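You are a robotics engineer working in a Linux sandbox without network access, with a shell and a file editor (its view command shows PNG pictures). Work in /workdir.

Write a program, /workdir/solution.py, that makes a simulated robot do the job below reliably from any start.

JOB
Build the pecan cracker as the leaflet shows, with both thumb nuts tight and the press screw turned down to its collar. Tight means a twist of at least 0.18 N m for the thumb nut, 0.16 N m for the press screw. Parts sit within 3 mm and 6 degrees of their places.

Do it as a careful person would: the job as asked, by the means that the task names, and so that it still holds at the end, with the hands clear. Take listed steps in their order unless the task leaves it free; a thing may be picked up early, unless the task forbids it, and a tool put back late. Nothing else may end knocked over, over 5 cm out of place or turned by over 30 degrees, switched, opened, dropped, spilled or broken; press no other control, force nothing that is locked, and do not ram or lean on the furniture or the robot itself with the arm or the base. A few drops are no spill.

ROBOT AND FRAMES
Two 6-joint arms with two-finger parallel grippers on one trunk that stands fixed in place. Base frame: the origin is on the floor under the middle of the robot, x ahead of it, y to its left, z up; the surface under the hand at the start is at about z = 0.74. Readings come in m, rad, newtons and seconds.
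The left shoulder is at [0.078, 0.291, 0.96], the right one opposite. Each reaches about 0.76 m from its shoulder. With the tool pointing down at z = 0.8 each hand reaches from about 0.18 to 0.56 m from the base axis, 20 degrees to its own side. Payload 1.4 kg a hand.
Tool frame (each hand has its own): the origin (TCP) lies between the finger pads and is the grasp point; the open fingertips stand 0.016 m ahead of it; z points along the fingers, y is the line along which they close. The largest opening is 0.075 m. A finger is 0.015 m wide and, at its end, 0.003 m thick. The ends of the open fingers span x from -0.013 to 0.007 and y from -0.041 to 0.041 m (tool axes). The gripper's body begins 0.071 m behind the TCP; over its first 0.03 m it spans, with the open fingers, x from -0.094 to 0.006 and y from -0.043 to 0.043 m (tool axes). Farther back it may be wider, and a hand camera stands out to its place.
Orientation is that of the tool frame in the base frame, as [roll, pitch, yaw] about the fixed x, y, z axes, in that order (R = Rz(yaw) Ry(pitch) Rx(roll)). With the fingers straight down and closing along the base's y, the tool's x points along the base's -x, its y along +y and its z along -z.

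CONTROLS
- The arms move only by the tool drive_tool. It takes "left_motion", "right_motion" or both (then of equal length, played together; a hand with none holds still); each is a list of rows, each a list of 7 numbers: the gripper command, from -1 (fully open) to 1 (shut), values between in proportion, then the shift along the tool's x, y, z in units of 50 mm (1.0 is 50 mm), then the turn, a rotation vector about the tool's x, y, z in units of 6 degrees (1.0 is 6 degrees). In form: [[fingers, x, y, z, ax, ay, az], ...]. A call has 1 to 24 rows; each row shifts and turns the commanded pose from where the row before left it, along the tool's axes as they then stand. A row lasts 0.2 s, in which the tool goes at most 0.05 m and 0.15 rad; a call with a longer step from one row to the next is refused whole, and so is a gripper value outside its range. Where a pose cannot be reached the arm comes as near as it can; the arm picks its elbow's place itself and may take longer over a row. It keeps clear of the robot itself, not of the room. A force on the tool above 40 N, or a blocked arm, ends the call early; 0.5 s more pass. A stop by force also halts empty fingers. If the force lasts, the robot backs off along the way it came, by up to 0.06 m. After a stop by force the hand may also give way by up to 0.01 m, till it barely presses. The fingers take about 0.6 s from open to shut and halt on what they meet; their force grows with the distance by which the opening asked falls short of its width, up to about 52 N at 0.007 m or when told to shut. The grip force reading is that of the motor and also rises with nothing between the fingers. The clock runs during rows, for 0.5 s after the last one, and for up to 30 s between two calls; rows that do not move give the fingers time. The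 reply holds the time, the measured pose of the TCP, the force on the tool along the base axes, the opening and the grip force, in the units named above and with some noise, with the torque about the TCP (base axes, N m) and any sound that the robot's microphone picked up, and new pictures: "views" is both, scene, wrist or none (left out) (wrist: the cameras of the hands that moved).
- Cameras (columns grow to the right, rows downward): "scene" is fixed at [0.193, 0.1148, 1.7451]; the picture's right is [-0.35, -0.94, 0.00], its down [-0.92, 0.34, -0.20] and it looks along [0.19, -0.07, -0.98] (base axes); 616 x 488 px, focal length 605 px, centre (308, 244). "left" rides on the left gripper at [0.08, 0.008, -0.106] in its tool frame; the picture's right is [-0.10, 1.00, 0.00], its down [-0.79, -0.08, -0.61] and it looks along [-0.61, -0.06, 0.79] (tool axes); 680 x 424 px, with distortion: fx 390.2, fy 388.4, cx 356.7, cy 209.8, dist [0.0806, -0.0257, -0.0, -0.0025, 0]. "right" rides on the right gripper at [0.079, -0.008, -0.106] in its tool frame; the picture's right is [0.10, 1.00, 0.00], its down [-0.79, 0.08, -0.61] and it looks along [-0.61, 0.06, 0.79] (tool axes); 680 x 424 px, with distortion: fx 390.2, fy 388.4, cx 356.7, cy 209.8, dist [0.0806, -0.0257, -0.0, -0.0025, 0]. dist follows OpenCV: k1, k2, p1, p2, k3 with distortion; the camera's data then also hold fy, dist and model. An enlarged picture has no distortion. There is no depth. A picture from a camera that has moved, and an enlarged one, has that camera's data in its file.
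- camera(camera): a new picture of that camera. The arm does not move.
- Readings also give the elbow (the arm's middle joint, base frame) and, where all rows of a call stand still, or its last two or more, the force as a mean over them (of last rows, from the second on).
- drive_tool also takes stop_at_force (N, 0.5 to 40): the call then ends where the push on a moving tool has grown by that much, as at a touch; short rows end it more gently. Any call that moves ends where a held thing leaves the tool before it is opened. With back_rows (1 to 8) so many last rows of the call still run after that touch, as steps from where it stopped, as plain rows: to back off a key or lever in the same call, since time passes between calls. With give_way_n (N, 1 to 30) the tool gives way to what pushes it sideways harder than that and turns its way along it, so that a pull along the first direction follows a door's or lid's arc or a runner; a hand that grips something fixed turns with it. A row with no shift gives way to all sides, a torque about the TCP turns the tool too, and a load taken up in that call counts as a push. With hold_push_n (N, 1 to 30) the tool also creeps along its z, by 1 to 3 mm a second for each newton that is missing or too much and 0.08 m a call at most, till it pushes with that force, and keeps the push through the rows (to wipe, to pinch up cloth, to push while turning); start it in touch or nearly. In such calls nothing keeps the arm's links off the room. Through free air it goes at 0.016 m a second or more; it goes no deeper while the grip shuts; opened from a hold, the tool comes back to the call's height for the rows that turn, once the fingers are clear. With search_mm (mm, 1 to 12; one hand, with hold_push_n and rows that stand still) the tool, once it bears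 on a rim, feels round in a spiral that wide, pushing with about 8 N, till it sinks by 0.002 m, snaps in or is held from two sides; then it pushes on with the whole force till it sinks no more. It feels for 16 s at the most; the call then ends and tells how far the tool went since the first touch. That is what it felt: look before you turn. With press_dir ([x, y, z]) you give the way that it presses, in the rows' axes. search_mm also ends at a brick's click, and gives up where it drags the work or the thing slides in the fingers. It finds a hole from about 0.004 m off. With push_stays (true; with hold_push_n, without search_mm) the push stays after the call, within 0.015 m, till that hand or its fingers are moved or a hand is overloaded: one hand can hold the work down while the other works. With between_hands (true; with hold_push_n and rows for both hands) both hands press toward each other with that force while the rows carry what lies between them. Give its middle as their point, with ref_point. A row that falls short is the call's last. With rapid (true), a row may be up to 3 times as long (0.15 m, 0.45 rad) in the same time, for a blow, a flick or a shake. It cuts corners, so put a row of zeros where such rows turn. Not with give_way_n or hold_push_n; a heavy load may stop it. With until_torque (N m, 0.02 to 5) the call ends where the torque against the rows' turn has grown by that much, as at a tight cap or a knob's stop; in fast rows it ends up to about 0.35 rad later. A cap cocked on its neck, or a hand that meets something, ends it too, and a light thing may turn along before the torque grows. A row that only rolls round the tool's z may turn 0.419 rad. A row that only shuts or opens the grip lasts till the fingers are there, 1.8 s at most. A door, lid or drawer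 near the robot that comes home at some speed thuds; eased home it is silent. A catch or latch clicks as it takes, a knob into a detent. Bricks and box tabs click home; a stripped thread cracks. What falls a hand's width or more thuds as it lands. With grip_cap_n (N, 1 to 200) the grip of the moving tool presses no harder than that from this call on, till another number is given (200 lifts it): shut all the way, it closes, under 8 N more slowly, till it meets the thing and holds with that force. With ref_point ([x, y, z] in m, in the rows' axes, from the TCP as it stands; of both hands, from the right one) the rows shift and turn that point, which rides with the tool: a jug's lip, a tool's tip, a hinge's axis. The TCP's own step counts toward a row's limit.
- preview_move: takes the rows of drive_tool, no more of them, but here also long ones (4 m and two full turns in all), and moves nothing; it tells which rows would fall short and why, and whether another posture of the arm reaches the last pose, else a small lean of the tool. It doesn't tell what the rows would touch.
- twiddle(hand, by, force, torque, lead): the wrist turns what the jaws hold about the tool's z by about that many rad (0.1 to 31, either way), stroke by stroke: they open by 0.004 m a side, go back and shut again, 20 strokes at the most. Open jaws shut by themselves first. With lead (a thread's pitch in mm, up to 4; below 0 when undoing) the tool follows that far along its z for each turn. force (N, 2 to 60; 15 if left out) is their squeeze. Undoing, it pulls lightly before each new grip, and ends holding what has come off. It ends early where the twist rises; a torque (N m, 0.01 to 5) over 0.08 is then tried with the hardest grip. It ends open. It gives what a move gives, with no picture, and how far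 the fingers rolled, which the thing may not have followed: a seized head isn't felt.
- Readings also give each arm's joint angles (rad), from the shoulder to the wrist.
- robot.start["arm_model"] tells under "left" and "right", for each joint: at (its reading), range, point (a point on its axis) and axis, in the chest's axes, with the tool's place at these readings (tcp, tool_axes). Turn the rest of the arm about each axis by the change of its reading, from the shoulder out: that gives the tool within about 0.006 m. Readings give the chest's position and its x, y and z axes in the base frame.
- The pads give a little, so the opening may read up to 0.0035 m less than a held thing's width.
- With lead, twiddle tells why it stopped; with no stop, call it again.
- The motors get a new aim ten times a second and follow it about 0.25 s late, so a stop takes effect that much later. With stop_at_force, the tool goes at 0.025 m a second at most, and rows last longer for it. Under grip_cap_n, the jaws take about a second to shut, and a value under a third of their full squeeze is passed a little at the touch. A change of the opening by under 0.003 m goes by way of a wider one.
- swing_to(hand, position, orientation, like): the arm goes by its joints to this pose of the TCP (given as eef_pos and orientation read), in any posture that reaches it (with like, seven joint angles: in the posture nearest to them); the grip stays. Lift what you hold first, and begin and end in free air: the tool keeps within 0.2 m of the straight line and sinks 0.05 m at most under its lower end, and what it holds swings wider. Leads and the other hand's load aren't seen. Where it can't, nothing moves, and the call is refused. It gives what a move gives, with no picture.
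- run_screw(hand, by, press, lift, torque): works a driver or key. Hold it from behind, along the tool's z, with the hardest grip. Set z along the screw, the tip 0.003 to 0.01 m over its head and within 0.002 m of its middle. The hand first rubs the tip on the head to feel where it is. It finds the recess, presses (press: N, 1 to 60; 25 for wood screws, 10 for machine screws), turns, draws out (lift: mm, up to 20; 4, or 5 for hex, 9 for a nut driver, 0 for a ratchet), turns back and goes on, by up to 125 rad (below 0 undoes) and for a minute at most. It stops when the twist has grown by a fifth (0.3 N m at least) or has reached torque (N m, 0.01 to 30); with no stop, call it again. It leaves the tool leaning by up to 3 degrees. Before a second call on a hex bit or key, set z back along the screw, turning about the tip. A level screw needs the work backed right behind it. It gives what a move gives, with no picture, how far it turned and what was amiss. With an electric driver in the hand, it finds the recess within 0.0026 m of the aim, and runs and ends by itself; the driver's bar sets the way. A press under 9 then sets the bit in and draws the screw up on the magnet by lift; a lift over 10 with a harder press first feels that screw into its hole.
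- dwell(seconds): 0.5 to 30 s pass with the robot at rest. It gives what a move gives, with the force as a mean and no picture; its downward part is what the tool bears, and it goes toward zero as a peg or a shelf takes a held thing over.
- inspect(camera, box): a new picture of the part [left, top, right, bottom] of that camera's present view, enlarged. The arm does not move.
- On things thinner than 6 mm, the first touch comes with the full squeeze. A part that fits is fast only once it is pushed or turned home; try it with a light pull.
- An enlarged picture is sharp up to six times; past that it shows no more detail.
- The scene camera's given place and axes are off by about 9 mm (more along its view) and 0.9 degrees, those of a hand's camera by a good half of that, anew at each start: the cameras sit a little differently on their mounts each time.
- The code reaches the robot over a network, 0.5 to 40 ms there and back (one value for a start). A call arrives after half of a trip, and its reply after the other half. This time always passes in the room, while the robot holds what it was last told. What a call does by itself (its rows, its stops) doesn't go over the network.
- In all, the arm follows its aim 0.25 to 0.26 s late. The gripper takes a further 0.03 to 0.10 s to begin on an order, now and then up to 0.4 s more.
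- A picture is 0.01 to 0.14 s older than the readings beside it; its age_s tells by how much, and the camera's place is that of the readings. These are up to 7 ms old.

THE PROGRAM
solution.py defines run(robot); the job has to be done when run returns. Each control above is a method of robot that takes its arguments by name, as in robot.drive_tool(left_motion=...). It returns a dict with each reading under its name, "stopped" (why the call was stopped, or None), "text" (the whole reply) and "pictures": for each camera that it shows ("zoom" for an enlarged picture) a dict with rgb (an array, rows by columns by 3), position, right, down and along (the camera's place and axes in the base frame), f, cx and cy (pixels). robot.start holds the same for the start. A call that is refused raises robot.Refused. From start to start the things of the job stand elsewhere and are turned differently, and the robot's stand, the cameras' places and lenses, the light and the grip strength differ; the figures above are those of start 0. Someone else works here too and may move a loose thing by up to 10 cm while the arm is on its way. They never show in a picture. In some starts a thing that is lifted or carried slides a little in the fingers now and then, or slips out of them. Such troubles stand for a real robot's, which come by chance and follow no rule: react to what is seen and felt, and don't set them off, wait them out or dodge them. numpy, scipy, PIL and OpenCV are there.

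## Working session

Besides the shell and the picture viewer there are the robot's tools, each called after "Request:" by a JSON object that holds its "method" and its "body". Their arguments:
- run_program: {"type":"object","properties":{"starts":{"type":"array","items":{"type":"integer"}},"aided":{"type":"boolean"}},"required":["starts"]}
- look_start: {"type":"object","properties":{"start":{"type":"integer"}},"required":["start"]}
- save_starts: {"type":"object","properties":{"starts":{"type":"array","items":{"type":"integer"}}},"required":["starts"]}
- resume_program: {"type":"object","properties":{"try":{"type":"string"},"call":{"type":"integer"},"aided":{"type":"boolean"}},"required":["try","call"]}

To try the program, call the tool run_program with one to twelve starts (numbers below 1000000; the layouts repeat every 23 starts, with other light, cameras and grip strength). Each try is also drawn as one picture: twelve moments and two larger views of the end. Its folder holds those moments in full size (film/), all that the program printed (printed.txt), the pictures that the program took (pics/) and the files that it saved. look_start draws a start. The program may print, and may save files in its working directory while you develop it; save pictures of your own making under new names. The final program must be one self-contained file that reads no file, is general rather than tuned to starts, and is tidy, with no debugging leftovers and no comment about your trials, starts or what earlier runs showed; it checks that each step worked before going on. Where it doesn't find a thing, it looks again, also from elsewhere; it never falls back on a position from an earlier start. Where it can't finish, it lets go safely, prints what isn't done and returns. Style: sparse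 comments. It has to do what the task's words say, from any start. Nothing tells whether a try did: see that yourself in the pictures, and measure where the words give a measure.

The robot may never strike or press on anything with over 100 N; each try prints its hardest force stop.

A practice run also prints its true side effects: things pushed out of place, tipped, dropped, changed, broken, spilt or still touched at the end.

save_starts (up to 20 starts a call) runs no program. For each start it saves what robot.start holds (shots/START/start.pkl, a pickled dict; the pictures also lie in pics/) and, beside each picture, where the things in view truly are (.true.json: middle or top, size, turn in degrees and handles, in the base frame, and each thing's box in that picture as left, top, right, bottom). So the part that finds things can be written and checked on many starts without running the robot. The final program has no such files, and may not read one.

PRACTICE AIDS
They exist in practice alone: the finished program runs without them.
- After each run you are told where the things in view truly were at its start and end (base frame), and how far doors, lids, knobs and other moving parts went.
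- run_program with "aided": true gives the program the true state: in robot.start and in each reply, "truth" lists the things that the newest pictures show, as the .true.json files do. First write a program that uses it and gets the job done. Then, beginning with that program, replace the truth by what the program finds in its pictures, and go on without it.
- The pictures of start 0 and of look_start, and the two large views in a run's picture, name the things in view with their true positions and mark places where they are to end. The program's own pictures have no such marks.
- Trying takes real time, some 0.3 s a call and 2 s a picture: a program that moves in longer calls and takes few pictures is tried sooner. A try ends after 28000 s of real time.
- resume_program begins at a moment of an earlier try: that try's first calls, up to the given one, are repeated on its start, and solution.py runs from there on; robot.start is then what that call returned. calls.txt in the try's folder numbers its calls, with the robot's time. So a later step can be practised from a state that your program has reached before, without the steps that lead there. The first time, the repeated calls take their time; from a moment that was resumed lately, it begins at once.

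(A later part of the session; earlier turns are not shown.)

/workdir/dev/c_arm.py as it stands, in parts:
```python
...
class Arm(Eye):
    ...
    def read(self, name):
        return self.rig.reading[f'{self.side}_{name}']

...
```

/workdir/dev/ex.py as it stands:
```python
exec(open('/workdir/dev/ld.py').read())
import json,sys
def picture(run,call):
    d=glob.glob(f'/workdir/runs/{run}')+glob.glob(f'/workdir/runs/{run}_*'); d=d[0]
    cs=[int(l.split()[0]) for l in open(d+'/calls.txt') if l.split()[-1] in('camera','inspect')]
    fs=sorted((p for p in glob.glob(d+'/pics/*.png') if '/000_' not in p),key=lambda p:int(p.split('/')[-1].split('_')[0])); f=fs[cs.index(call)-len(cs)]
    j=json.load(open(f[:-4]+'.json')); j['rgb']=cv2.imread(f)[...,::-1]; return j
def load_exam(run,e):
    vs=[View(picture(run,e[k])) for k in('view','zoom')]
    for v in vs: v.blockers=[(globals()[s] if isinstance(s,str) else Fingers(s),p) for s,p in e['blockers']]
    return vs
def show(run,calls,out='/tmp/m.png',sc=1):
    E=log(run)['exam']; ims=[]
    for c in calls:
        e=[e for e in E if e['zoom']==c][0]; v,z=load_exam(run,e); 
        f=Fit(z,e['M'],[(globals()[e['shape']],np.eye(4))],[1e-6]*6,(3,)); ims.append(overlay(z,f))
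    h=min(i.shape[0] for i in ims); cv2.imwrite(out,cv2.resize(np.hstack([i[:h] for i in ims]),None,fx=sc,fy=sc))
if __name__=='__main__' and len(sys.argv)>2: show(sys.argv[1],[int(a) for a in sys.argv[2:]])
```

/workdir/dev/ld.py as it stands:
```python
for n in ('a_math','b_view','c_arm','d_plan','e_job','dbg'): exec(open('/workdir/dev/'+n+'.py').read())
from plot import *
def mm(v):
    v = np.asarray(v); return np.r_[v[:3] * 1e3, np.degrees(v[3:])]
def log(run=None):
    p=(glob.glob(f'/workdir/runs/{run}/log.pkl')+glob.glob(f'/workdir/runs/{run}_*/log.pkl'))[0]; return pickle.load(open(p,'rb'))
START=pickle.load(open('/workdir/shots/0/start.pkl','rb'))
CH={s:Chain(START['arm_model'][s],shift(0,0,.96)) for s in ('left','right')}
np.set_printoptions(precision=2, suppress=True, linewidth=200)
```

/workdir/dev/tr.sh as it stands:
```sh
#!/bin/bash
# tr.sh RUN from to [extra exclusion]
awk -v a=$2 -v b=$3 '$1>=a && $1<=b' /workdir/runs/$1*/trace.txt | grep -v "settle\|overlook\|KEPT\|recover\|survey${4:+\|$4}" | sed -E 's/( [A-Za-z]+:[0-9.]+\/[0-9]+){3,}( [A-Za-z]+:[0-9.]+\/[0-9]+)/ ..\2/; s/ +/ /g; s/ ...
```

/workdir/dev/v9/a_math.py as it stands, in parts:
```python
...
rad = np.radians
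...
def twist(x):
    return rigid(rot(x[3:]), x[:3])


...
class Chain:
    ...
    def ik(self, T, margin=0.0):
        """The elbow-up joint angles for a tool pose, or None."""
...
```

```bash
cd /workdir/dev; ./tr.sh 043_start19 0 82; ./tr.sh 043_start19 520 575
```

```text
 2 mount Cup 0
 7 exam scene Bridge:0.83/224 Bridge:0.93/224 OK [373.85 239.78 743.78] d [-0.23 0.48 3.78 -0.06 -0.02 0.07] 
 8 sight scene 0.95/286 True n1 [-1.28 -0.32 1. 0.26 -0.14 -0.84] 
 9 exam scene Cup:0.82/120 Nut:0.59/207 Cup:0.97/120 OK [376.03 38.09 735.31] d [-0.83 -2.28 -4.69 -0. 0.06 0. ] 
 10 exam scene Cup:0.62/120 Nut:0.86/207 Nut:0.63/207 OK [ 416.93 -221.63 738.89] d [-1.64 -3.4 -1.11 -0.02 0.01 12.93] 
 11 exam scene Cup:0.53/120 Nut:0.73/207 Nut:0.59/208 OK [ 305.62 -174.74 741.81] d [-2.63 -1.37 1.81 -0.04 0.01 16.74] 
 11 calibrate right
 13 sight right 0.90/288 True n1 [-4.31 -5.81 10.86 -1. -1.66 1.28] 
 15 sight right 0.84/302 True n1 [-1.02 -0.19 0.31 0.2 -0.03 -0.05] 
 17 sight right 0.92/291 True n1 [ 0.24 -0.86 -0.88 -0.25 -0.32 0.13] 
 19 sight right 0.81/305 True n1 [-0.19 0.69 0.11 0.24 -0.03 0.13] 
 21 sight right 0.89/297 True n1 [ 0.22 -1.84 -0.16 -0. 0.13 -0.1 ] 
 22 exam right Bridge:0.25/169 Bridge:0.19/169 NO [314.95 238.64 739.55] d [-5.76 15.16 -0.86 -0.03 0.01 -3.41] 
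 23 exam right Cup:0.93/120 Cup:0.97/120 OK [366.45 39.57 735.84] d [-0.32 4.22 -4.56 -0.07 -0.1 -0. ] 
 25 sight right 0.89/274 True n1 [ 0.3 -0.06 -0.16 0.1 -0.06 -0.08] 
 26 exam right Bridge:0.72/218 Bridge:0.93/219 OK [363.37 240.3 737.39] d [-8.64 17.42 -3.02 -0.13 -0.02 -0.39] 
 27 exam right Cup:0.56/99 Nut:0.85/190 Nut:0.86/207 OK [ 300.26 -172.27 741.12] d [-0.37 1.05 0.71 -0.02 -0. 2.62] 
 29 sight right 0.94/284 True n1 [-0.27 1. 0.35 -0.06 0.05 -0.04] 
 31 sight right 0.86/286 True n1 [-0.4 -0.12 0.17 -0.05 -0.11 -0.12] 
 31 fingers True 8 [ 1.25 -4.59 9.29 0.01 -0.08 -0.12] [-0.51 -0.35 0.74 0.83 -1.48 0.33]
 31 calibrate left
 35 sight left 0.93/285 True n1 [ 2.05 -2.9 -7.72 3.16 2.11 -3.33] 
 37 sight left 0.94/304 True n1 [-1.37 1.41 1.17 0.3 0.41 -0.18] 
 39 sight left 0.98/293 True n1 [ 0.04 -0.38 -2.3 -0.06 0.06 -0. ] 
 41 sight left 0.93/304 True n1 [-0.98 -0.98 0.03 -0.14 -0.05 0.05] 
 42 exam left Nut:0.93/122 Nut:0.86/123 OK [ 414.99 -229.06 740.46] d [ 5.64 -0.96 -0.18 -0.03 -0.05 20.13] 
 45 sight left 0.85/261 True n1 [-1.07 -0.19 1.1 -0.39 -0.01 -0.21] 
 47 sight left 0.88/292 True n1 [ 0.09 -2.84 0.98 -0.18 0.11 0.05] 
 48 exam left Cup:0.97/120 Cup:0.99/120 OK [380.93 25.49 737.85] d [ 0.49 0.44 -2.66 -0.05 0.16 -0. ] 
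 49 exam left Screw:0.51/182 Screw:0.27/166 NO [ 669.71 -314.94 737.84] d [-8.95 15.59 -2.68 0.02 -0.01 34.96] 
 51 sight left 0.93/264 True n1 [ 0.18 0.33 -0.96 0.17 -0.08 0.11] 
 53 sight left 0.27/285 False n2 [ 2.2 -5.67 -2.09 -3.06 0.12 -1.47] 
 53 sight left 0.91/281 False n1 [-10.47 9.61 15.85 -2.2 -1.75 0.11] 
 53 TROUBLE the base is not where it was
 55 mount Cup 0
 59 sight scene 0.95/286 True n1 [ 1.7 0.67 0.8 -0.02 0.1 -1.01] 
 59 calibrate left
 62 sight left 0.91/286 True n1 [ 3.68 -3.84 -10.89 3.32 1.88 -1.52] 
 64 sight left 0.95/300 True n1 [ 0.1 -0.2 -1.43 0.35 0.3 -0.11] 
 66 sight left 0.98/295 True n1 [-0.4 0.34 -0.36 0.05 0.02 -0.15] 
 68 sight left 0.93/304 True n1 [-0.83 0.23 -0.44 -0.06 -0. 0.05] 
 71 sight left 0.85/260 True n1 [-0.59 -0.5 -0.12 -0.36 0.3 -0.16] 
 73 sight left 0.89/291 True n1 [-0.49 0.21 -0.13 -0.08 0.25 0. ] 
 74 exam left Screw:0.54/184 Screw:0.25/174 NO [ 679.01 -317.16 738.21] d [ 0.32 14.7 -2.41 -0. 0. 40.45] 
 76 sight left 0.95/281 True n1 [ 1.19 -1.02 -0.85 0.09 -0.01 0.11] 
 77 exam left .. Nut:0.23/240 NO [ 773.31 -197.19 740.96] ax [-0. -0. 1.] 15 
 79 sight left 0.90/285 True n1 [ 0.26 0.08 0.04 -0.1 -0.17 0.02] 
 80 exam left Nut:0.83/54 Nut:0.99/77 OK [ 307.08 -179.45 742.72] ax [0. 0. 1.] 15 
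 80 fingers True 8 [ 3.82 -0.46 2.14 -0.43 0.56 0.51] [ 1.02 0.43 -1.7 -2.06 -0.32 2.64]
 80 fetch Cup T[ 478. -112. 759.]
 80 confirm right Cup[380.97 25.5 737.85] 0.967
 522 pull False [0.07, 0.13, 0.1, 0.09, 0.09]
 525 sight right 0.98/61 True n1 [-0.88 0.97 -0.05 0.02 0.09 0.34] 
 526 exam right Nut:0.88/242 Nut:0.92/242 OK [ 537.77 -106.86 848.73] d [-0.07 -0.48 0.21 -0.63 0.02 -0.46] 
 526 inspect model [ 59.84 -0.01 107.95] seen [ 59.73 -0.49 108.15 -0.18 0.8 141.57]
 529 shut 30 0.0272 25.8
 530 trace 15 True [ 56.22 2.93 129.16] h-37  F [-9.6, -5.8, 0.1] T [-0.03, 0.11, 0.11] w 26.8/31.2
 534 shut 30 0.0268 26.1
 535 trace 15 True [ 56.35 2.92 129.3 ] h-37  F [-7.9, -4.6, 0.0] T [0.04, 0.06, 0.11] w 26.8/31.3
 539 shut 30 0.0271 25.9
 540 trace 15 True [ 57.01 1.92 129.64] h-37  F [-6.7, -4.5, 0.2] T [-0.04, 0.09, 0.17] w 26.6/29.6
 544 shut 30 0.0265 31.4
 545 STOPPED drive_tool stopped in row 15 (right hand): the held thing left the tool; the commanded pose is now the measured one
 546 TROUBLE the right arm was stopped in row 15 (right hand): the held thing left the tool; the commanded pose is now the measured one
 549 mount Nut 0.060
 549 tighten Nut[ 59.73 -0.49 106.91] 0.060
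 550 plan Grip(8.4 right p28 take82 put82 sw120)
 553 sight right 0.91/140 True n1 [-0.42 -0.35 -0.59 0.01 0.01 -0.29] 
 556 sight right 1.00/54 True n1 [ 0.2 -0.32 -0.14 0.01 0.06 0.02] 
 557 exam right Nut:0.85/241 Nut:0.94/241 OK [ 537.88 -107.81 847.71] d [ 0.01 -0.32 0.21 -0.54 -0.03 16.48] 
 557 inspect model [ 59.73 -0.49 106.91] seen [ 59.71 -0.81 107.12 -0.21 0.74 161.37]
 560 shut 30 0.027 26.0
 561 STOPPED drive_tool stopped in row 7 (right hand): the torque grew by the amount asked; the commanded pose is now the measured one
 562 trace 15 False [ 58.52 -2.32 128.89] h56  F [1.4, -0.4, 0.1] T [0.11, 0.23, 0.28] w 26.5/30.5
 565 sight right 0.95/40 True n1 [ 0.43 0.7 0.24 -0.01 -0.02 -0.28] 
 566 exam right Nut:0.82/241 Nut:0.91/243 OK [ 538.56 -106.11 847.05] d [ 0.53 1.51 -0.57 0.28 -0.3 -4.44] 
 566 inspect model [ 59.71 -0.81 107.03] seen [ 60.36 0.65 106.46 -0.24 -0.45 130.73]
 568 shut 200 0.0265 53.0
 569 pull True [0.43]
 569 let_go right
 573 sight right 1.00/31 True n1 [ 0.03 0.83 0.31 0.01 -0.01 0.23] 
 574 exam right Nut:0.82/242 Nut:0.94/242 OK [ 538.07 -106.75 848.01] d [-0.43 -1.37 0.97 -0.49 -0.18 0.45] 
 574 inspect model [ 60.36 0.65 106.46] seen [ 59.82 -0.68 107.43 -0.43 0.5 131.18]
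 574 mount Screw 0
 574 fetch Screw T[ 478. -111. 830.]
 574 confirm right Screw[ 318.88 -354.54 744.64] 5.210
```

```bash
cd /workdir/dev; f() { awk -v a=$2 -v b=$3 '$1>=a && $1<=b' ../runs/$1/trace.txt | grep -v "KEPT\|overlook\|recover" | sed -E 's/( [A-Za-z]+:[0-9.]+\/[0-9]+){3,}( [A-Za-z]+:[0-9.]+\/[0-9]+)/ ..\2/; s/ +/ /g' | cut -c1-170; }; f 043_start18 205 290; echo; f 043_start18 415 490
```

```text
 205 plan Grip(4.3 right p14 take51 put139 sw180)
 205 pick Nut[ 494.35 -132.61 739.84] Grip(4.3 right p14 take51 put139 sw180)
 211 exam right Nut:0.83/207 Nut:0.90/207 OK [ 493.3 -132.54 738.9 ] d [-1.05 0.07 -0.95 -0.04 -0. 0.05] 
 214 settle 2.6 [-1.81 4.86 0.51 0.43 -0.29 -0.05]
 217 exam right Nut:0.86/207 Nut:0.91/207 OK [ 493.31 -131.92 738.68] d [ 0. 0.61 -0.22 0.01 0.03 -0.11] 
 222 settle 5.9 [-3.84 2.71 -1.96 0.25 -0.05 0.37]
 223 shut 200 0.0263 59.7
 224 insert Grip(4.3 right p14 take51 put139 sw180) -0.060
 228 sight right 0.88/120 True n1 [-0.52 1.27 -0.45 -0.06 -0.14 0.09] 
 230 exam right Nut:0.36/192 Nut:0.90/170 OK [365. 7.25 887.32] d [-3.51 -2.4 -0.81 1.32 -2.11 0.26] 
 233 sight right 0.83/41 True n1 [ 0.81 1.33 0.91 -0.03 -0.32 -0.19] 
 236 exam right Nut:0.80/170 Nut:0.92/172 OK [316.84 5.52 865.71] d [ 0.54 -0.33 0.44 -0.01 -0.36 14.37] 
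 237 sight right 0.78/49 True n1 [ 0.49 0.02 0.08 0.05 -0.18 -0.18] 
 242 settle 5.6 [-2.14 1.69 0.21 0.03 0.53 1.99]
 243 sight right 0.85/48 True n1 [-0.02 0.33 0.4 0.08 -0.18 -0.26] 
 248 settle 4.9 [-1.95 1.35 -0.11 -0.11 0.29 2.86]
 249 sight right 0.83/47 True n1 [-0.2 0.87 0.49 0.08 -0.13 -0.22] 
 254 settle 4.5 [-1.99 0.78 0.07 0.15 0.33 3.61]
 254 TROUBLE the thumb nut does not line up
 256 mount Nut -0.060
 256 insert Grip(4.3 right p14 take51 put139 sw180) -0.060
 259 sight right 0.89/133 True n1 [ 1. 0.26 1. -0.15 -0.03 0.15] 
 261 exam right Nut:0.85/171 Nut:0.89/168 OK [367.43 4.33 884.22] d [-0.16 0.05 -0.1 -0.09 0.12 1.11] 
 264 sight right 0.77/61 True n1 [ 0.23 0.83 0.17 0.09 -0.22 -0.17] 
 267 exam right Nut:0.83/170 Nut:0.91/170 OK [322.83 3.63 864.25] d [ 0.31 -0.2 0.25 -0.09 -0.43 14.48] 
 268 sight right 0.86/51 True n1 [ 0.44 0.15 0.07 -0.01 -0.06 -0.21] 
 273 settle 2.3 [ 0.61 -0.77 0.31 -0.23 0.5 1.62]
 274 sight right 0.86/51 True n1 [-0.94 -0.52 0.13 0.02 -0.08 -0.18] 
 275 settle 1.5 [ 0.38 0.12 0.67 -0.05 0.67 1.18]
 276 sight right 0.82/50 True n1 [ 0.03 -0.14 -0.02 0.04 -0.08 -0.18] 
 276 settle 1.5 [ 0.35 0.14 0.68 -0.05 0.68 1.18]
 277 sink [-59.89 0.33 114.61 1.11 0.23] h140 lag [-0.18 1.4 -0.32 0.18 0.24 0.01] F [-1.8, -0.1, 0.5] T [0.02, 0.06, 0.05] w 26.3/60.1
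 278 trace 1 True [-59.65 0.93 113.87 0.36 -0.55] h140 lag [ 0.29 -1.12 1.33 -1.04 1.33 1.1 ] F [6.2, 4.4, 2.5] T [0.05, 0.09, 0.08] w 26.6/60.0
 278 start_thread right T[323. 4. 874.] . 3.142
 280 trace 22 True [-60.89 1.66 131.13] h-40 lag [0.26 1.77 0.39 0.67 0.45 1.5 ] F [-0.2, -1.2, 4.7] T [-0.77, 0.59, 0.13] w 26.2/59.9
 282 let_go right
 285 tighten Nut[-60. 0. 113.5] -0.060
 286 plan Grip(3.4 right p14 take140 put140 sw180)

 415 exam right .. Nut:0.97/208 OK [ 553.64 -171.48 740.42] ax [-0. -0. 1.] 14 
 415 survey right .
 417 plan Grip(6.4 right p28 take-5 put105 sw120)
 417 pick Nut[ 553.63 -171.48 740.42] Grip(6.4 right p28 take-5 put105 sw120)
 422 exam right Nut:0.82/242 Nut:0.86/242 OK [ 551.53 -171.12 738.33] d [-2.1 0.36 -2.09 -0.19 0.13 -0.22] 
 422 settle 0.8 [1.62 0.83 1.05 0.18 0.29 0.04]
 425 exam right Nut:0.80/242 Nut:0.86/242 OK [ 551.67 -170.38 738.48] d [ 0.12 0.7 0.15 0. 0.13 11.7 ] 
 429 settle 0.9 [-0.36 0.49 -0.4 0.04 0.06 0.19]
 430 shut 200 0.0264 60.1
 431 insert Grip(6.4 right p28 take-5 put105 sw120) 0.060
 436 sight right 0.90/146 True n1 [ 0.5 -1.13 0.46 0.04 -0.06 -0.25] 
 438 exam right Nut:0.87/172 Nut:0.90/173 OK [407.69 20.77 885.69] d [-0.84 2.31 -0.52 0.13 0.98 3.45] 
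 441 sight right 0.96/67 True n1 [-0.11 0.41 -1.28 0.21 0.17 -0.05] 
 444 exam right Nut:0.84/170 Nut:0.93/170 OK [424.41 67.37 859.68] d [-0.26 0.58 -2.69 -1.26 -0.04 2.5 ] 
 445 sight right 0.96/75 True n1 [-0.37 0.09 -0.51 0.01 0.1 0.14] 
 450 settle 3.5 [ 0.19 -0.72 -2.91 -0.48 0.98 2.64]
 451 sight right 0.96/72 True n1 [-0.5 0.62 -0.45 0. 0.11 0.26] 
 454 settle 2.1 [-0.1 0.42 0.09 0.24 0.39 5.03]
 455 sight right 0.95/76 True n1 [ 0.5 0.39 -0.05 0. -0. 0.19] 
 455 settle 2.0 [-0.28 0.05 -0.08 0.19 0.43 5.01]
 456 sink [ 58.71 -0.13 114.24 0.87 0.12] h110 lag [-0.1 1.82 -0.3 -0.11 -0.04 -0.1 ] F [-5.9, -4.8, 1.2] T [-0.04, 0.07, -0.02] w 26.1/59.3
 457 trace 1 True [ 58.52 -0.17 114.88 0.31 -0.05] h105 lag [ 0.25 -1.35 1.55 -1.13 1.32 1. ] F [7.6, 5.6, 2.6] T [0.01, 0.03, 0.05] w 26.1/60.0
 457 start_thread right T[426. 60. 878.] . 2.094
 458 trace 15 True [ 57.45 6.52 136.1 ] h-14 lag [ 0.37 3.19 -0.52 3.23 0.45 1.64] F [-4.6, -8.4, 2.4] T [0.06, 0.03, 0.1] w 26.1/59.7
 459 TROUBLE the thread of the thumb nut has not taken
 461 mount Nut 0.060
 461 insert Grip(6.4 right p28 take-5 put105 sw120) 0.060
 465 sight right 0.90/146 True n1 [-0.77 -0.77 -0.95 0.04 0.09 -0.1 ] 
 467 exam right Nut:0.90/176 Nut:0.91/176 OK [407.86 22.14 882.33] d [-0.09 0.09 -0.74 1.65 0.95 1.23] 
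 470 sight right 0.99/70 True n1 [ 0.7 -0.1 -0.29 0.12 0.06 -0.03] 
 473 exam right Nut:0.92/175 Nut:0.93/174 OK [422.71 65.85 859.71] d [ 0.23 -0.23 -0.08 -0.36 -0.29 14.17] 
 474 sight right 0.96/72 True n1 [-1.52 0.12 -0.5 0.03 0.27 0.15] 
 475 settle 0.8 [-0.28 -0.05 -0.31 -0.07 -0.02 1.53]
 476 sight right 0.93/71 True n1 [ 0.3 -0.01 0.49 0.06 0.06 0.19] 
 476 settle 1.0 [-0.37 -0.23 -0.6 -0.11 -0.01 1.52]
 477 sink [ 59.28 0.15 114.83 0.13 0.18] h107 lag [-0.12 1.82 -0.24 -0.01 -0.04 -0.11] F [-1.4, -1.7, 2.7] T [-0.1, 0.04, -0.03] w 26.1/59.9
 478 trace 1 True [ 58.93 0.02 114.95 0.09 -0.08] h106 lag [ 0.23 -1.37 1.61 -1.1 1.2 1.19] F [8.6, 7.1, 3.2] T [0.02, 0.08, 0.1] w 26.1/60.1
 478 start_thread right T[427. 60. 879.] . 2.094
 479 trace 15 True [ 54.18 5.22 134.45] h-13 lag [ 0.29 3.14 -1.01 2.8 0.42 1.88] F [-4.4, -5.7, 3.0] T [-0.27, 0.26, 0.11] w 26.1/60.5
 481 let_go right
 484 tighten Nut[ 60. 0. 113.5] 0.060
 487 plan Grip(3.9 left p14 take57 put57 sw180)
 490 sight left 0.93/73 True n1 [-1.39 1.5 -0.55 0.04 0.05 0.1 ] 
```

```bash
cd /workdir/dev; cat > t60.py <<'E'
exec(open('/workdir/dev/ex.py').read().split("if __name__")[0])
run,side,a,b=sys.argv[1],sys.argv[2],int(sys.argv[3]),int(sys.argv[4])
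L=log(run)['log']
for c in range(a,b+1):
    e,p=L[c-1],L[c-2]; A=e['arms'][side]
    if e['name']!='drive_tool' or side+'_motion' not in e['kw']: continue
    rows=np.array(e['kw'][side+'_motion']); T=p['arms'][side]['aim']; qs=[]
    for r in rows:
        T=T@twist(np.r_[r[1:4]*.05,r[4:]*rad(6)]); qs.append(CH[side].ik(T,-1))
    qs=np.degrees(np.array(qs)-p['arms'][side]['q'])
    print(c,len(rows),'peak',qs[min(1,len(qs)-1)],'last',qs[-1],'moved',np.degrees(A['q']-p['arms'][side]['q']),e['r'][side+'_contact_force'])
print(np.degrees(A['q']))
E
python3 t60.py 043_start18 right 235 254;echo;  python3 t60.py 043_start18 right 212 222; echo; python3 t60.py 043_start17 left 143 159
python3 - <<'E'
exec(open('/workdir/dev/ex.py').read().split("if __name__")[0])
L=log('043_start19')['log']
for c in (50,51,52,53,54,78,79):
    e=L[c-1]; A=e['arms']['left']; print(c,e['name'],e['r']['clock'],np.degrees(A['q']),np.degrees(CH['left'].ik(A['aim'],-1)-A['q']),e['r']['left_contact_force'],A['pose'][:3,3]*1e3)
cv2.imwrite('/tmp/m.png',np.hstack([picture('043_start19',c)['rgb'][...,::-1] for c in (53,79)]))
print(picture('043_start19',53).get('age_s'))
E
```

```text
238 6 peak [-0.15  2.32 -0.18 -1.48  2.44 -2.25] last [-0.15  1.37 -0.19 -1.2   1.81 -1.69] moved [ 0.24  0.12 -0.06 -0.61  0.46 -1.46] [0.2, -1.6, 1.0]
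239 6 peak [-2.16  2.55  0.84 -0.23 -0.21  2.78] last [-1.74  1.51  0.73 -0.17 -0.17  2.79] moved [-0.36  0.28  0.12 -0.07 -0.34  0.07] [0.8, 0.4, 1.0]
240 6 peak [ 0.75 -0.47 -0.07 -0.63  3.78 -1.32] last [ 0.75 -0.46 -0.07 -0.62  3.08 -0.92] moved [ 0.3   0.01 -0.16  0.21  0.53 -0.4 ] [2.0, 2.1, -0.7]
241 6 peak [-2.36  3.78 -0.23 -0.09 -1.29  0.59] last [-1.93  2.64 -0.26 -0.08 -1.29  0.59] moved [-0.25  0.11  0.15 -0.14 -0.38  0.08] [0.5, 0.3, 0.5]
242 6 peak [-0.75 -1.75 -0.03 -0.32  1.27 -0.32] last [-0.28 -1.75 -0.01 -0.33  1.28 -0.32] moved [-0.1  -0.06 -0.01  0.06 -0.25  0.01] [1.8, 2.6, -0.6]
244 6 peak [-0.15 -0.25 -0.19 -0.12  2.3  -1.  ] last [-0.15 -0.25 -0.19 -0.12  1.67 -0.65] moved [ 0.27 -0.03  0.06  0.07  0.24 -0.53] [2.2, 2.4, -0.7]
245 6 peak [-0.95 -0.18 -0.19 -0.16  0.89 -0.15] last [-0.95 -0.18 -0.19 -0.17  0.19  0.08] moved [ 0.09  0.   -0.    0.04  0.16 -0.3 ] [1.5, 1.2, -1.3]
246 6 peak [-1.92 -0.23 -0.21 -0.22 -0.   -0.16] last [-1.5  -0.23 -0.22 -0.21 -0.    0.04] moved [-0.33 -0.05  0.06 -0.15 -0.09 -0.01] [3.8, 4.3, -1.2]
247 6 peak [ 0.85 -0.23 -0.18 -0.16  3.53  1.27] last [ 0.85 -0.24 -0.18 -0.16  2.83  0.87] moved [ 0.25  0.02  0.02 -0.01  0.1   0.09] [2.6, 2.5, -1.1]
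248 6 peak [-0.91 -0.21 -0.24  0.01  0.75 -1.11] last [-0.91 -0.2  -0.24  0.03  0.05 -1.11] moved [ 0.1   0.   -0.04  0.13  0.04 -0.07] [2.4, 1.4, -1.0]
250 6 peak [-0.15 -0.25 -0.19 -0.12  1.9  -0.89] last [-0.15 -0.25 -0.19 -0.12  1.27 -0.57] moved [ 0.08 -0.02  0.   -0.01  0.08 -0.26] [3.0, 1.7, -0.7]
251 6 peak [-1.71 -0.27 -0.1  -0.28  0.21  1.99] last [-1.3  -0.27 -0.11 -0.27  0.2   1.47] moved [-0.31 -0.09  0.15 -0.08 -0.35  0.15] [2.6, 3.5, -0.1]
252 6 peak [-0.56 -0.21 -0.23 -0.08  1.18 -2.17] last [-0.1  -0.22 -0.2  -0.1   1.18 -1.89] moved [-0.16  0.04 -0.01 -0.02 -0.11 -0.4 ] [2.6, 4.3, -0.2]
253 6 peak [ 0.05 -1.9  -0.44  0.05  2.72  2.97] last [ 0.04 -1.15 -0.41  0.03  2.    2.4 ] moved [ 0.38 -0.6   0.05  0.05  0.39  0.18] [4.0, 3.1, 0.6]
254 6 peak [-2.39  3.72 -0.29 -0.03 -1.25 -2.36] last [-1.96  2.65 -0.25 -0.04 -1.28 -2.1 ] moved [-0.38  0.54  0.12  0.07 -0.33 -0.58] [-2.7, -2.1, -0.9]
[ 49.46  33.12  82.81  64.2   73.75 -95.2 ]

212 6 peak [-1.26 -3.26 -0.16 -1.94  1.9   1.18] last [-1.03 -2.14 -0.16 -1.49  1.5   0.74] moved [ 0.03 -1.2   0.11 -1.17  0.18  0.38] [5.9, 2.2, 0.2]
213 6 peak [-1.64  5.98  0.17  0.26  2.46  0.73] last [-1.29  5.11  0.16  0.27  1.86  0.36] moved [-0.07  0.23  0.3  -0.26  0.31  0.47] [-0.1, -0.1, 0.8]
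214 6 peak [-1.57  0.19 -0.32 -0.31  1.82 -0.7 ] last [-1.12 -0.99 -0.29 -0.32  1.13 -0.7 ] moved [-0.06  0.36  0.02  0.02  0.29 -0.05] [-0.9, 0.4, 0.7]
215 6 peak [ 0.02  1.97  0.6  -1.2  -0.26 -0.47] last [-0.82  3.92  1.02 -3.1   0.4  -0.94] moved [ 0.12  2.62  1.2  -2.57 -0.32 -0.71] [-0.7, 0.0, 2.8]
218 6 peak [-1.61 -0.34 -0.16 -1.97  1.95 -0.  ] last [-1.2  -0.34 -0.16 -1.62  1.32 -0.  ] moved [-0.12 -0.15 -0.04 -1.28  0.28  0.11] [2.7, 0.7, 0.2]
219 6 peak [-1.5   1.53  0.06  1.84  1.38 -0.86] last [-1.03  1.51  0.08  1.45  0.66 -0.85] moved [-0.02 -0.05  0.05  0.25  0.01 -0.04] [2.0, 0.9, -1.1]
220 6 peak [-1.56 -0.19 -0.12 -1.05  0.01 -1.43] last [-1.1  -0.19 -0.12 -1.05  0.01 -0.98] moved [-0.03 -0.    0.37 -0.04 -0.22 -0.09] [4.6, 2.2, -1.8]
221 6 peak [-1.48 -0.31 -0.19 -0.74  3.09  2.25] last [-1.02 -0.29 -0.21 -0.46  2.38  1.82] moved [-0.01  0.01  0.3  -0.56  0.17  0.55] [3.5, 2.5, -1.0]
222 6 peak [-1.57 -0.3  -2.24  1.94  0.83 -3.39] last [-1.11 -0.33 -1.68  1.56  0.13 -2.8 ] moved [ 0.01  0.   -0.    0.16  0.01 -0.43] [-2.0, -0.6, -0.4]
[ 21.96  50.51  82.3   31.18  82.28 -29.41]

143 6 peak [ 1.02  3.36 -3.18 -0.12  1.86  1.44] last [ 0.78  2.1  -2.66 -0.12  1.37  1.03] moved [ 0.4   2.07 -1.71 -0.06  0.79  0.47] [-4.4, 3.2, -2.7]
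144 6 peak [-0.55 -8.96  3.   -2.16 -2.38  0.3 ] last [-0.51 -7.81  2.96 -2.15 -2.34 -0.16] moved [-0.08 -0.32  0.06  0.03 -0.09  0.02] [8.9, -5.1, -3.1]
145 6 peak [ 0.4  -1.86 -0.87 -1.18  0.59 -0.12] last [ 0.38 -0.24 -0.93 -0.74  0.58 -0.11] moved [-0.02 -0.78 -0.03  0.02 -0.06 -0.06] [2.5, -1.3, -3.0]
146 6 peak [ 0.06  0.13 -1.71  0.48 -0.03  1.96] last [ 0.06  0.12 -1.09  0.48 -0.04  1.43] moved [-0.05  0.13 -0.44  0.75 -0.01  0.05] [-5.1, 2.8, -3.3]
147 6 peak [-0.01 -2.45  0.85 -2.56 -0.06 -0.71] last [-0.01 -2.45  0.85 -2.02 -0.05 -0.71] moved [ 0.02  0.02  0.   -0.01  0.06 -0.02] [-5.2, 2.2, -2.7]
149 6 peak [-0.02 -0.42 -0.14 -2.14 -0.11  0.  ] last [-0.02 -0.42 -0.14 -1.46 -0.11  0.  ] moved [-0.01  0.    0.01 -0.    0.02  0.03] [-6.0, 3.2, -2.3]
150 6 peak [-0.04 -0.43 -0.15 -2.45 -0.17  0.03] last [-0.04 -0.43 -0.15 -1.57 -0.17  0.03] moved [-0.08 -0.06  0.72 -0.77 -0.08 -0.01] [5.9, -3.5, 0.3]
151 6 peak [-0.02 -0.41 -1.86  0.13 -0.13 -0.03] last [-0.02 -0.42 -1.31  0.12 -0.13 -0.03] moved [ 0.04  0.06 -0.09  0.11  0.07 -0.01] [-4.4, 3.8, -2.6]
152 6 peak [ 0.06 -0.38 -1.88 -0.93 -0.03  0.02] last [ 0.06 -0.37 -1.14 -0.92 -0.03  0.02] moved [ 0.01  0.03 -0.4   0.69  0.01  0.04] [-8.9, 4.9, -4.2]
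153 6 peak [-0.07 -4.08  0.21 -2.71 -0.18  0.01] last [-0.07 -2.5   0.23 -1.93 -0.18  0.01] moved [-0.01 -0.19 -0.19 -0.02 -0.06  0.02] [6.7, -3.7, -2.0]
155 6 peak [-0.02 -0.42 -0.14 -2.48 -0.11  0.  ] last [-0.02 -0.42 -0.14 -1.69 -0.11  0.  ] moved [-0.04  0.1  -0.03  0.01 -0.05 -0.09] [1.3, -0.3, -0.4]
156 6 peak [-0.01 -2.26  0.05 -2.78 -0.05  1.41] last [-0.01 -2.26  0.05 -1.9  -0.05  0.86] moved [ 0.04  0.08 -0.11  0.05  0.06  0.28] [-4.8, 3.4, -2.2]
157 6 peak [ 0.02 -0.52 -0.12 -2.51 -1.43 -1.9 ] last [ 0.02 -0.52 -0.11 -1.64 -0.89 -1.48] moved [-0.05 -0.    0.04 -0.05 -0.33 -0.25] [-1.6, -0.5, -1.3]
158 6 peak [-0.07 -0.49 -0.06 -2.63  2.21  1.27] last [-0.06 -0.49 -0.05 -1.77  1.67  1.29] moved [-0.06  0.01 -0.02  0.    0.44  0.06] [-1.6, -0.1, -2.1]
159 6 peak [ 0.03 -0.41 -0.18 -2.55 -1.63 -0.41] last [ 0.03 -0.41 -0.19 -1.67 -1.62 -0.44] moved [-0.01 -0.    0.04 -0.06 -0.12 -0.01] [-0.5, 0.0, -0.7]
[30.57 50.93 55.01 40.91 86.21  2.82]
50 drive_tool 78.9 [38.13 56.38 27.17 82.47 80.88 27.  ] [  7.75 -20.51  36.55 -21.3   12.68  42.78] [-1.0, -0.6, 1.1] [419.87 -58.68 957.4 ]
51 camera 78.9 [38.13 56.38 27.17 82.47 80.88 27.  ] [-0.47  0.36  3.62 -0.69 -0.85 -1.14] [-1.0, -0.6, 1.1] [419.87 -58.68 957.4 ]
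52 drive_tool 81.4 [44.99 43.88 51.5  73.11 92.25  4.58] [ -7.33  12.85 -20.71   8.66 -12.22  21.28] [-1.3, 0.4, -3.1] [386.55 -38.47 944.19]
53 camera 81.4 [44.99 43.88 51.5  73.11 92.25  4.58] [ 0.4  -2.22 -0.82 -1.16  0.89 -1.12] [-1.3, 0.4, -3.1] [386.55 -38.47 944.19]
54 swing_to 82.4 [44.96 43.88 51.13 73.06 92.28  4.56] [ 0.05 -0.42  0.38 -0.15  0.   -0.02] [1.1, -1.5, -0.4] [387.85 -21.92 942.84]
78 drive_tool 122.6 [45.07 43.69 49.71 72.76 92.52  4.57] [ -7.41  12.25 -17.43   8.33 -12.46  21.27] [8.8, -7.7, 3.3] [392.87 -44.47 955.2 ]
79 camera 122.6 [45.07 43.69 49.71 72.76 92.52  4.57] [ 0.38 -2.17  1.12 -0.91  0.76 -1.02] [8.8, -7.7, 3.3] [392.87 -44.47 955.2 ]
0.042
```

View /tmp/m.png

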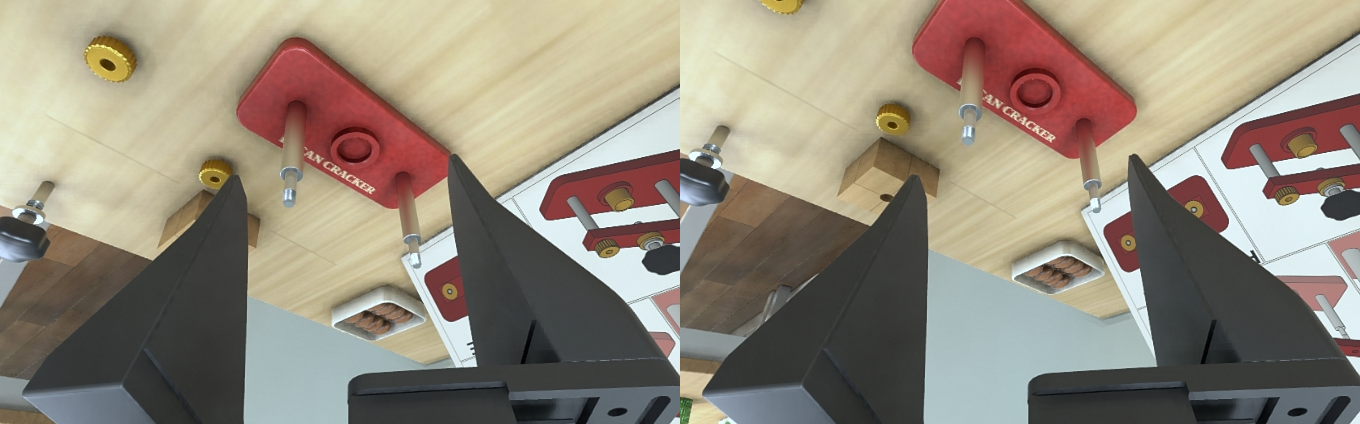

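```bash
cd /workdir/dev; cat > t61.py <<'E'
exec(open('/workdir/dev/ex.py').read().split("if __name__")[0])
L=log('043_start19')['log']; side='left'
for c in (50,52,78):
    e,p=L[c-1],L[c-2]
    rows=np.array(e['kw'][side+'_motion']); T=e['arms'][side]['aim']; qs=[CH[side].ik(T,-1)]
    for r in rows:
        T=T@twist(np.r_[r[1:4]*.05,r[4:]*rad(6)]); qs.append(CH[side].ik(T,-1))
    print(c,e['r']['clock']-p['r']['clock']); print(np.degrees(np.array(qs))); print(np.degrees(e['arms'][side]['q']), np.degrees(e['r']['left_joint angles']))
print(L[51]['r']['text'][:600])
L=log('043_start18')['log']
print(L[117]['r']['text'][:500])
for c in (117,118,119,120,121,143,144,145): print(c,L[c-1]['name'],L[c-1]['r']['right_contact_force'],L[c-1]['r']['right_torque'])
L=log('043_start17')['log']
for c in range(95,101): print(c,L[c-1]['name'],L[c-1]['r']['stopped'],L[c-1]['r']['left_contact_force'],L[c-1]['r']['left_torque'])
E
python3 t61.py
```

```text
50 4.200000000000003
[[45.88 35.87 63.72 61.16 93.55 69.77]
 [46.02 38.39 62.39 62.27 93.82 68.38]
 [45.68 39.43 61.41 62.94 93.24 67.17]
 [45.19 40.48 59.55 64.08 92.44 64.68]
 [44.43 42.14 56.63 65.88 91.19 60.75]
 [43.45 44.26 52.87 68.19 89.57 55.7 ]
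 [42.34 46.68 48.59 70.82 87.73 49.94]
 [41.17 49.2  44.13 73.56 85.81 43.94]
 [40.06 51.61 39.87 76.19 83.97 38.18]
 [39.08 53.71 36.14 78.48 82.36 33.14]
 [38.31 55.35 33.24 80.27 81.1  29.21]
 [37.83 56.38 31.42 81.39 80.3  26.71]
 [37.66 56.73 30.79 81.78 80.03 25.86]
 [37.66 56.73 30.79 81.78 80.03 25.86]]
[38.13 56.38 27.17 82.47 80.88 27.  ] [38.1  56.38  0.   27.22 82.51 80.9  26.99]
52 2.5
[[37.66 56.73 30.79 81.78 80.03 25.86]
 [38.42 54.85 27.95 81.8  81.36 26.43]
 [38.93 53.56 29.36 81.09 82.24 24.95]
 [39.88 51.81 32.44 79.77 83.83 21.81]
 [41.24 49.28 36.93 77.85 86.13 17.28]
 [42.75 46.49 41.92 75.71 88.68 12.25]
 [44.11 43.99 46.43 73.77 90.98  7.72]
 [45.06 42.27 49.56 72.43 92.58  4.58]
 [45.39 41.66 50.68 71.96 93.14  3.46]
 [45.39 41.66 50.68 71.96 93.14  3.46]]
[44.99 43.88 51.5  73.11 92.25  4.58] [44.98 43.89  0.   51.51 73.11 92.3   4.58]
78 2.8999999999999915
[[37.66 55.93 32.28 81.1  80.06 25.84]
 [38.39 53.13 33.73 79.96 81.59 26.3 ]
 [38.91 51.89 34.9  79.28 82.48 24.83]
 [39.86 50.33 37.22 78.2  84.06 21.72]
 [41.24 48.11 40.57 76.64 86.34 17.23]
 [42.78 45.67 44.3  74.9  88.87 12.25]
 [44.16 43.51 47.67 73.33 91.15  7.76]
 [45.11 42.04 49.99 72.24 92.72  4.66]
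 [45.45 41.52 50.83 71.85 93.29  3.55]
 [45.45 41.52 50.83 71.85 93.29  3.55]]
[45.07 43.69 49.71 72.76 92.52  4.57] [45.09 43.72  0.   49.79 72.82 92.48  4.58]
clock: 81.4
left_eef_pos: [0.3856, -0.0213, 0.9427]
left_orientation: [3.119, 0.203, 2.438]
left_contact_force: [-1.3, 0.4, -3.1]
left_torque: [0.0, 0.06, 0.06]
left_gripper_width: 0.0749
left_gripper_force: 0.0
left_joint angles: [0.785, 0.766, 0.0, 0.899, 1.276, 1.611, 0.08]
left_elbow: [0.201, 0.1543, 1.1493]
right_eef_pos: [0.2191, -0.4736, 0.9591]
right_orientation: [-3.108, 0.002, 2.349]
right_contact_force: [3.2, -1.7, 0.4]
right_torque: [-0.03, -0.05, 0.04]
right_gripper_width: 0.0748
right_gripper_force: 0.1
right_joint angles: [-0.803, 0.03, 0.0, 1.88, 1.23, 1.604, -0.01]
right_elbow
clock: 168.7
left_eef_pos: [0.3192, 0.2202, 0.8406]
left_orientation: [3.14, 0.131, 3.004]
left_contact_force: [-0.2, -1.2, 0.7]
left_torque: [0.0, -0.03, 0.01]
left_gripper_width: 0.0
left_gripper_force: 45.0
left_joint angles: [0.288, 0.19, 0.0, 2.183, 0.639, 1.592, 0.148]
left_elbow: [0.1266, 0.2813, 1.2183]
right_eef_pos: [0.2297, -0.477, 0.9552]
right_orientation: [3.138, 0.047, 2.348]
right_contact_force: [-0.3, -0.4, 0.0]
right_torque: [-0.01, 0.0, -0.02]
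right_gripper_width: 0.0408
right
117 drive_tool [2.9, -2.4, 0.2] [0.04, 0.07, 0.07]
118 drive_tool [-0.3, -0.4, 0.0] [-0.01, 0.0, -0.02]
119 swing_to [-0.6, -0.7, -0.9] [-0.02, 0.05, -0.03]
120 swing_to [-0.2, 0.5, -0.2] [-0.02, -0.01, -0.01]
121 drive_tool [0.0, -0.3, -0.5] [-0.01, 0.06, 0.01]
143 drive_tool [-0.4, 0.1, -0.5] [0.04, -0.02, 0.0]
144 swing_to [-0.2, 0.8, 0.7] [0.02, 0.02, -0.04]
145 swing_to [0.9, 0.0, -0.3] [-0.02, -0.01, -0.01]
95 camera None [2.9, 1.2, 0.3] [0.04, 0.03, 0.07]
96 drive_tool None [1.6, 0.9, 0.2] [0.08, 0.02, 0.06]
97 swing_to None [1.9, 1.6, 0.7] [0.1, 0.03, 0.07]
98 drive_tool None [2.5, 0.9, 0.7] [0.07, -0.01, 0.0]
99 swing_to None [1.8, 0.2, -1.2] [0.06, -0.01, 0.08]
100 swing_to None [2.0, 0.8, 1.3] [0.03, 0.03, 0.03]
```

```bash
cd /workdir/dev; grep -n -B6 -A1 "did not get there" ../runs/043_start17/trace.txt | sed -E 's/( [A-Za-z]+:[0-9.]+\/[0-9]+){3,}( [A-Za-z]+:[0-9.]+\/[0-9]+)/ ..\2/; s/ +/ /g' | cut -c1-260; grep -h "REACH" ../runs/04[23]*/trace.txt | cut -c1-200 | head; ./tr.sh 043_start16 84 125;  ./tr.sh 043_start18 100 196 "sight\|trace"
```

```text
993-1718 KEPT 1718
994-1718 fetch Nut T[616. 8. 852.]
995-1720 survey scene
996-1722 exam scene .. Nut:0.61/373 OK [531.03 8.76 864.51] ax [-0.21 0.94 -0.26] 74 
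997-1723 exam scene .. Nut:0.75/216 OK [303.46 17.8 736.27] ax [-0. 0. 1.] 14 
998-1725 survey left
999:1728 TROUBLE the left arm did not get there
1000-1728 recover left True
--
1003-1730 KEPT 1730
1004-1730 fetch Nut T[616. 8. 852.]
1005-1732 survey scene
1006-1734 exam scene .. Nut:0.63/372 OK [530.3 8.71 864.93] ax [-0.22 0.94 -0.26] 74 
1007-1735 exam scene .. Nut:0.75/216 OK [303.26 18.07 738.18] ax [-0. -0. 1.] 14 
1008-1737 survey left
1009:1739 TROUBLE the left arm did not get there
1010-1739 recover left True
 84 trace 3 True [-0.42 -0. 16.8 -0.24 0.22] h-22  F [-1.1, 1.6, 6.1] T [0.05, 0.11, -0.07] w 27.3/52.0
 84 let_go left
 87 check_seat left Cup[ 0. 0. 18.]
 90 sight left 0.89/223 True n1 [-0.15 -0.05 -0.23 0.06 -0.06 0.15] 
 91 exam left Cup:0.79/97 Cup:0.92/98 OK [467.81 41.12 755.6 ] d [ 1.48 -0.46 -2.03 -0.21 0.08 0. ] 
 91 inspect model [ 0. 0. 18.] seen [ 0.09 -1.55 15.97 0. 0.22 0. ]
 91 mount Bridge 0
 91 fetch Bridge T[466. 42. 830.]
 91 confirm left Bridge[460.26 289.06 738.1 ] -0.726
 94 exam left Bridge:0.74/220 Bridge:0.87/220 OK [459.79 286.56 738.65] d [-0.46 -2.5 0.55 0.07 0. -0.41] 
 94 exam left Nut nothing 0.00 [322.61 9.64 739.63]
 96 plan Grip(1.6 left p21 take-42 put-20 sw0)
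 96 pick Bridge[459.8 286.55 738.65] Grip(1.6 left p21 take-42 put-20 sw0)
 100 exam left Bridge nothing 0.02 [459.8 286.55 738.65]
 100 TROUBLE the bridge is not where it was
 103 mount Bridge 0
 103 fetch Bridge T[466. 42. 830.]
 106 exam scene .. Bridge:0.80/230 OK [369.34 315.7 736.74] ax [ 0. -0. 1.] 40 
 107 exam scene .. Bridge:0.52/101 NO [499.86 26.25 755.37] ax [-0.92 0.37 0.12] 153 
 107 exam scene Nut nothing 0.27 [288.19 -71.81 739.63]
 107 confirm left Bridge[369.37 315.7 736.74] -0.823
 110 exam left .. Bridge:0.90/220 OK [369.4 317.4 739.95] ax [-0. -0. 1.] 40 
 112 plan Grip(1.6 left p21 take-47 put-21 sw0)
 112 pick Bridge[369.39 317.37 739.95] Grip(1.6 left p21 take-47 put-21 sw0)
 117 exam left Bridge:0.71/218 Bridge:0.69/218 OK [370.77 316.8 739.96] d [ 1.38 -0.57 0.01 0.24 0.02 0.05] 
 121 exam left Bridge:0.78/210 Bridge:0.75/210 OK [371.43 316.72 739.82] d [ 0.65 -0.03 -0.14 0.32 0.04 -0.25] 
 124 shut 200 0.0286 52.1
 125 insert Grip(1.6 left p21 take-47 put-21 sw0) 0
 104 exam left Bridge:0.95/220 Bridge:0.97/220 OK [315.8 221.22 740.17] d [-0.93 0.61 -0.21 0.1 0.01 -0.19] 
 106 plan Grip(1.8 left p7 take-7 put-55 sw0)
 106 pick Bridge[315.8 221.2 740.17] Grip(1.8 left p7 take-7 put-55 sw0)
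 111 exam left Bridge:0.90/212 Bridge:0.94/212 OK [314.73 220.73 740.55] d [-1.08 -0.47 0.38 0.17 0.07 0.01] 
 114 exam left Bridge:0.92/207 Bridge:0.91/208 OK [315.17 220.84 740.71] d [ 0.42 0.15 0.16 0.17 0.06 -0.05] 
 116 shut 200 0.0281 59.9
 117 insert Grip(1.8 left p7 take-7 put-55 sw0) 0
 118 STOPPED drive_tool stopped in row 6 (left hand): the held thing left the tool; the commanded pose is now the measured one
 119 TROUBLE the left arm was stopped in row 6 (left hand): the held thing left the tool; the commanded pose is now the measured one
 122 mount Bridge 0
 122 fetch Bridge T[373. 36. 831.]
 125 exam scene .. Bridge:0.99/224 OK [295.65 222.66 741.15] ax [0. 0. 1.] 40 
 125 confirm left Bridge[295.65 222.68 741.15] -0.143
 128 exam left .. Bridge:0.98/220 OK [295.83 222.82 740.08] ax [ 0. -0. 1.] 40 
 130 plan Grip(2.2 left p0 take-8 put-61 sw0)
 130 pick Bridge[295.84 222.8 740.08] Grip(2.2 left p0 take-8 put-61 sw0)
 135 exam left Bridge:0.96/211 Bridge:0.95/212 OK [294.64 222.62 740.7 ] d [-1.2 -0.18 0.61 0.17 0.03 0.04] 
 138 exam left Bridge:0.95/207 Bridge:0.95/207 OK [295.12 222.52 740.86] d [ 0.47 -0.06 0.16 0.16 0.05 0.14] 
 141 shut 200 0.0281 59.9
 142 insert Grip(2.2 left p0 take-8 put-61 sw0) 0
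 143 STOPPED drive_tool stopped in row 2 (left hand): the held thing left the tool; the commanded pose is now the measured one
 144 TROUBLE the left arm was stopped in row 2 (left hand): the held thing left the tool; the commanded pose is now the measured one
 147 mount Bridge 0
 147 fetch Bridge T[373. 36. 831.]
 150 exam scene .. Bridge:0.96/224 OK [299.73 221.35 741.12] ax [0. 0. 1.] 40 
 150 confirm left Bridge[299.74 221.36 741.12] -0.143
 153 exam left .. Bridge:0.99/220 OK [299.67 221.36 739.99] ax [ 0. -0. 1.] 40 
 154 exam left Nut:0.86/286 Nut:0.65/269 OK [ 556.91 -169.56 738.37] ax [ 0. -0. 1.] 97 
 156 plan Grip(2.1 left p7 take-8 put-61 sw0)
 156 pick Bridge[299.67 221.34 739.99] Grip(2.1 left p7 take-8 put-61 sw0)
 161 exam left Bridge:0.92/212 Bridge:0.94/212 OK [298.71 221.43 740.8 ] d [-0.96 0.1 0.81 0.14 0.08 0.11] 
 165 exam left Bridge:0.92/207 Bridge:0.92/207 OK [298.82 221.24 740.84] d [ 0.1 -0.16 0.04 0.19 0.08 0.1 ] 
 169 shut 200 0.0283 59.7
 170 insert Grip(2.1 left p7 take-8 put-61 sw0) 0
 175 exam left Bridge:0.86/198 Bridge:0.85/198 OK [360.38 52.93 891.94] d [ 0.31 -1.35 -0.01 0.4 0.09 -0.06] 
 181 exam left Bridge:0.96/198 Bridge:0.94/197 OK [369.37 36.5 861.07] d [-0.02 -0.03 -0.01 -0.09 -0.1 0.03] 
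 186 sink [ -1.04 1.43 110.2 1.18 0.04] h-61  F [-1.6, 1.1, 0.3] T [0.09, 0.04, -0.03] w 28.3/60.6
 189 STOPPED drive_tool stopped in row 4 (left hand): it sank and bears again, or is held from two sides; the commanded pose is now the measured one
 190 feel_way_in [-0.74 0.1 90.76 0.54 0.24] h-61  F [-0.7, 0.0, -1.2] T [0.05, -0.11, -0.03] w 28.3/60.3
 190 let_go left
 193 check_seat left Bridge[ 0. 0. 90.5]
```

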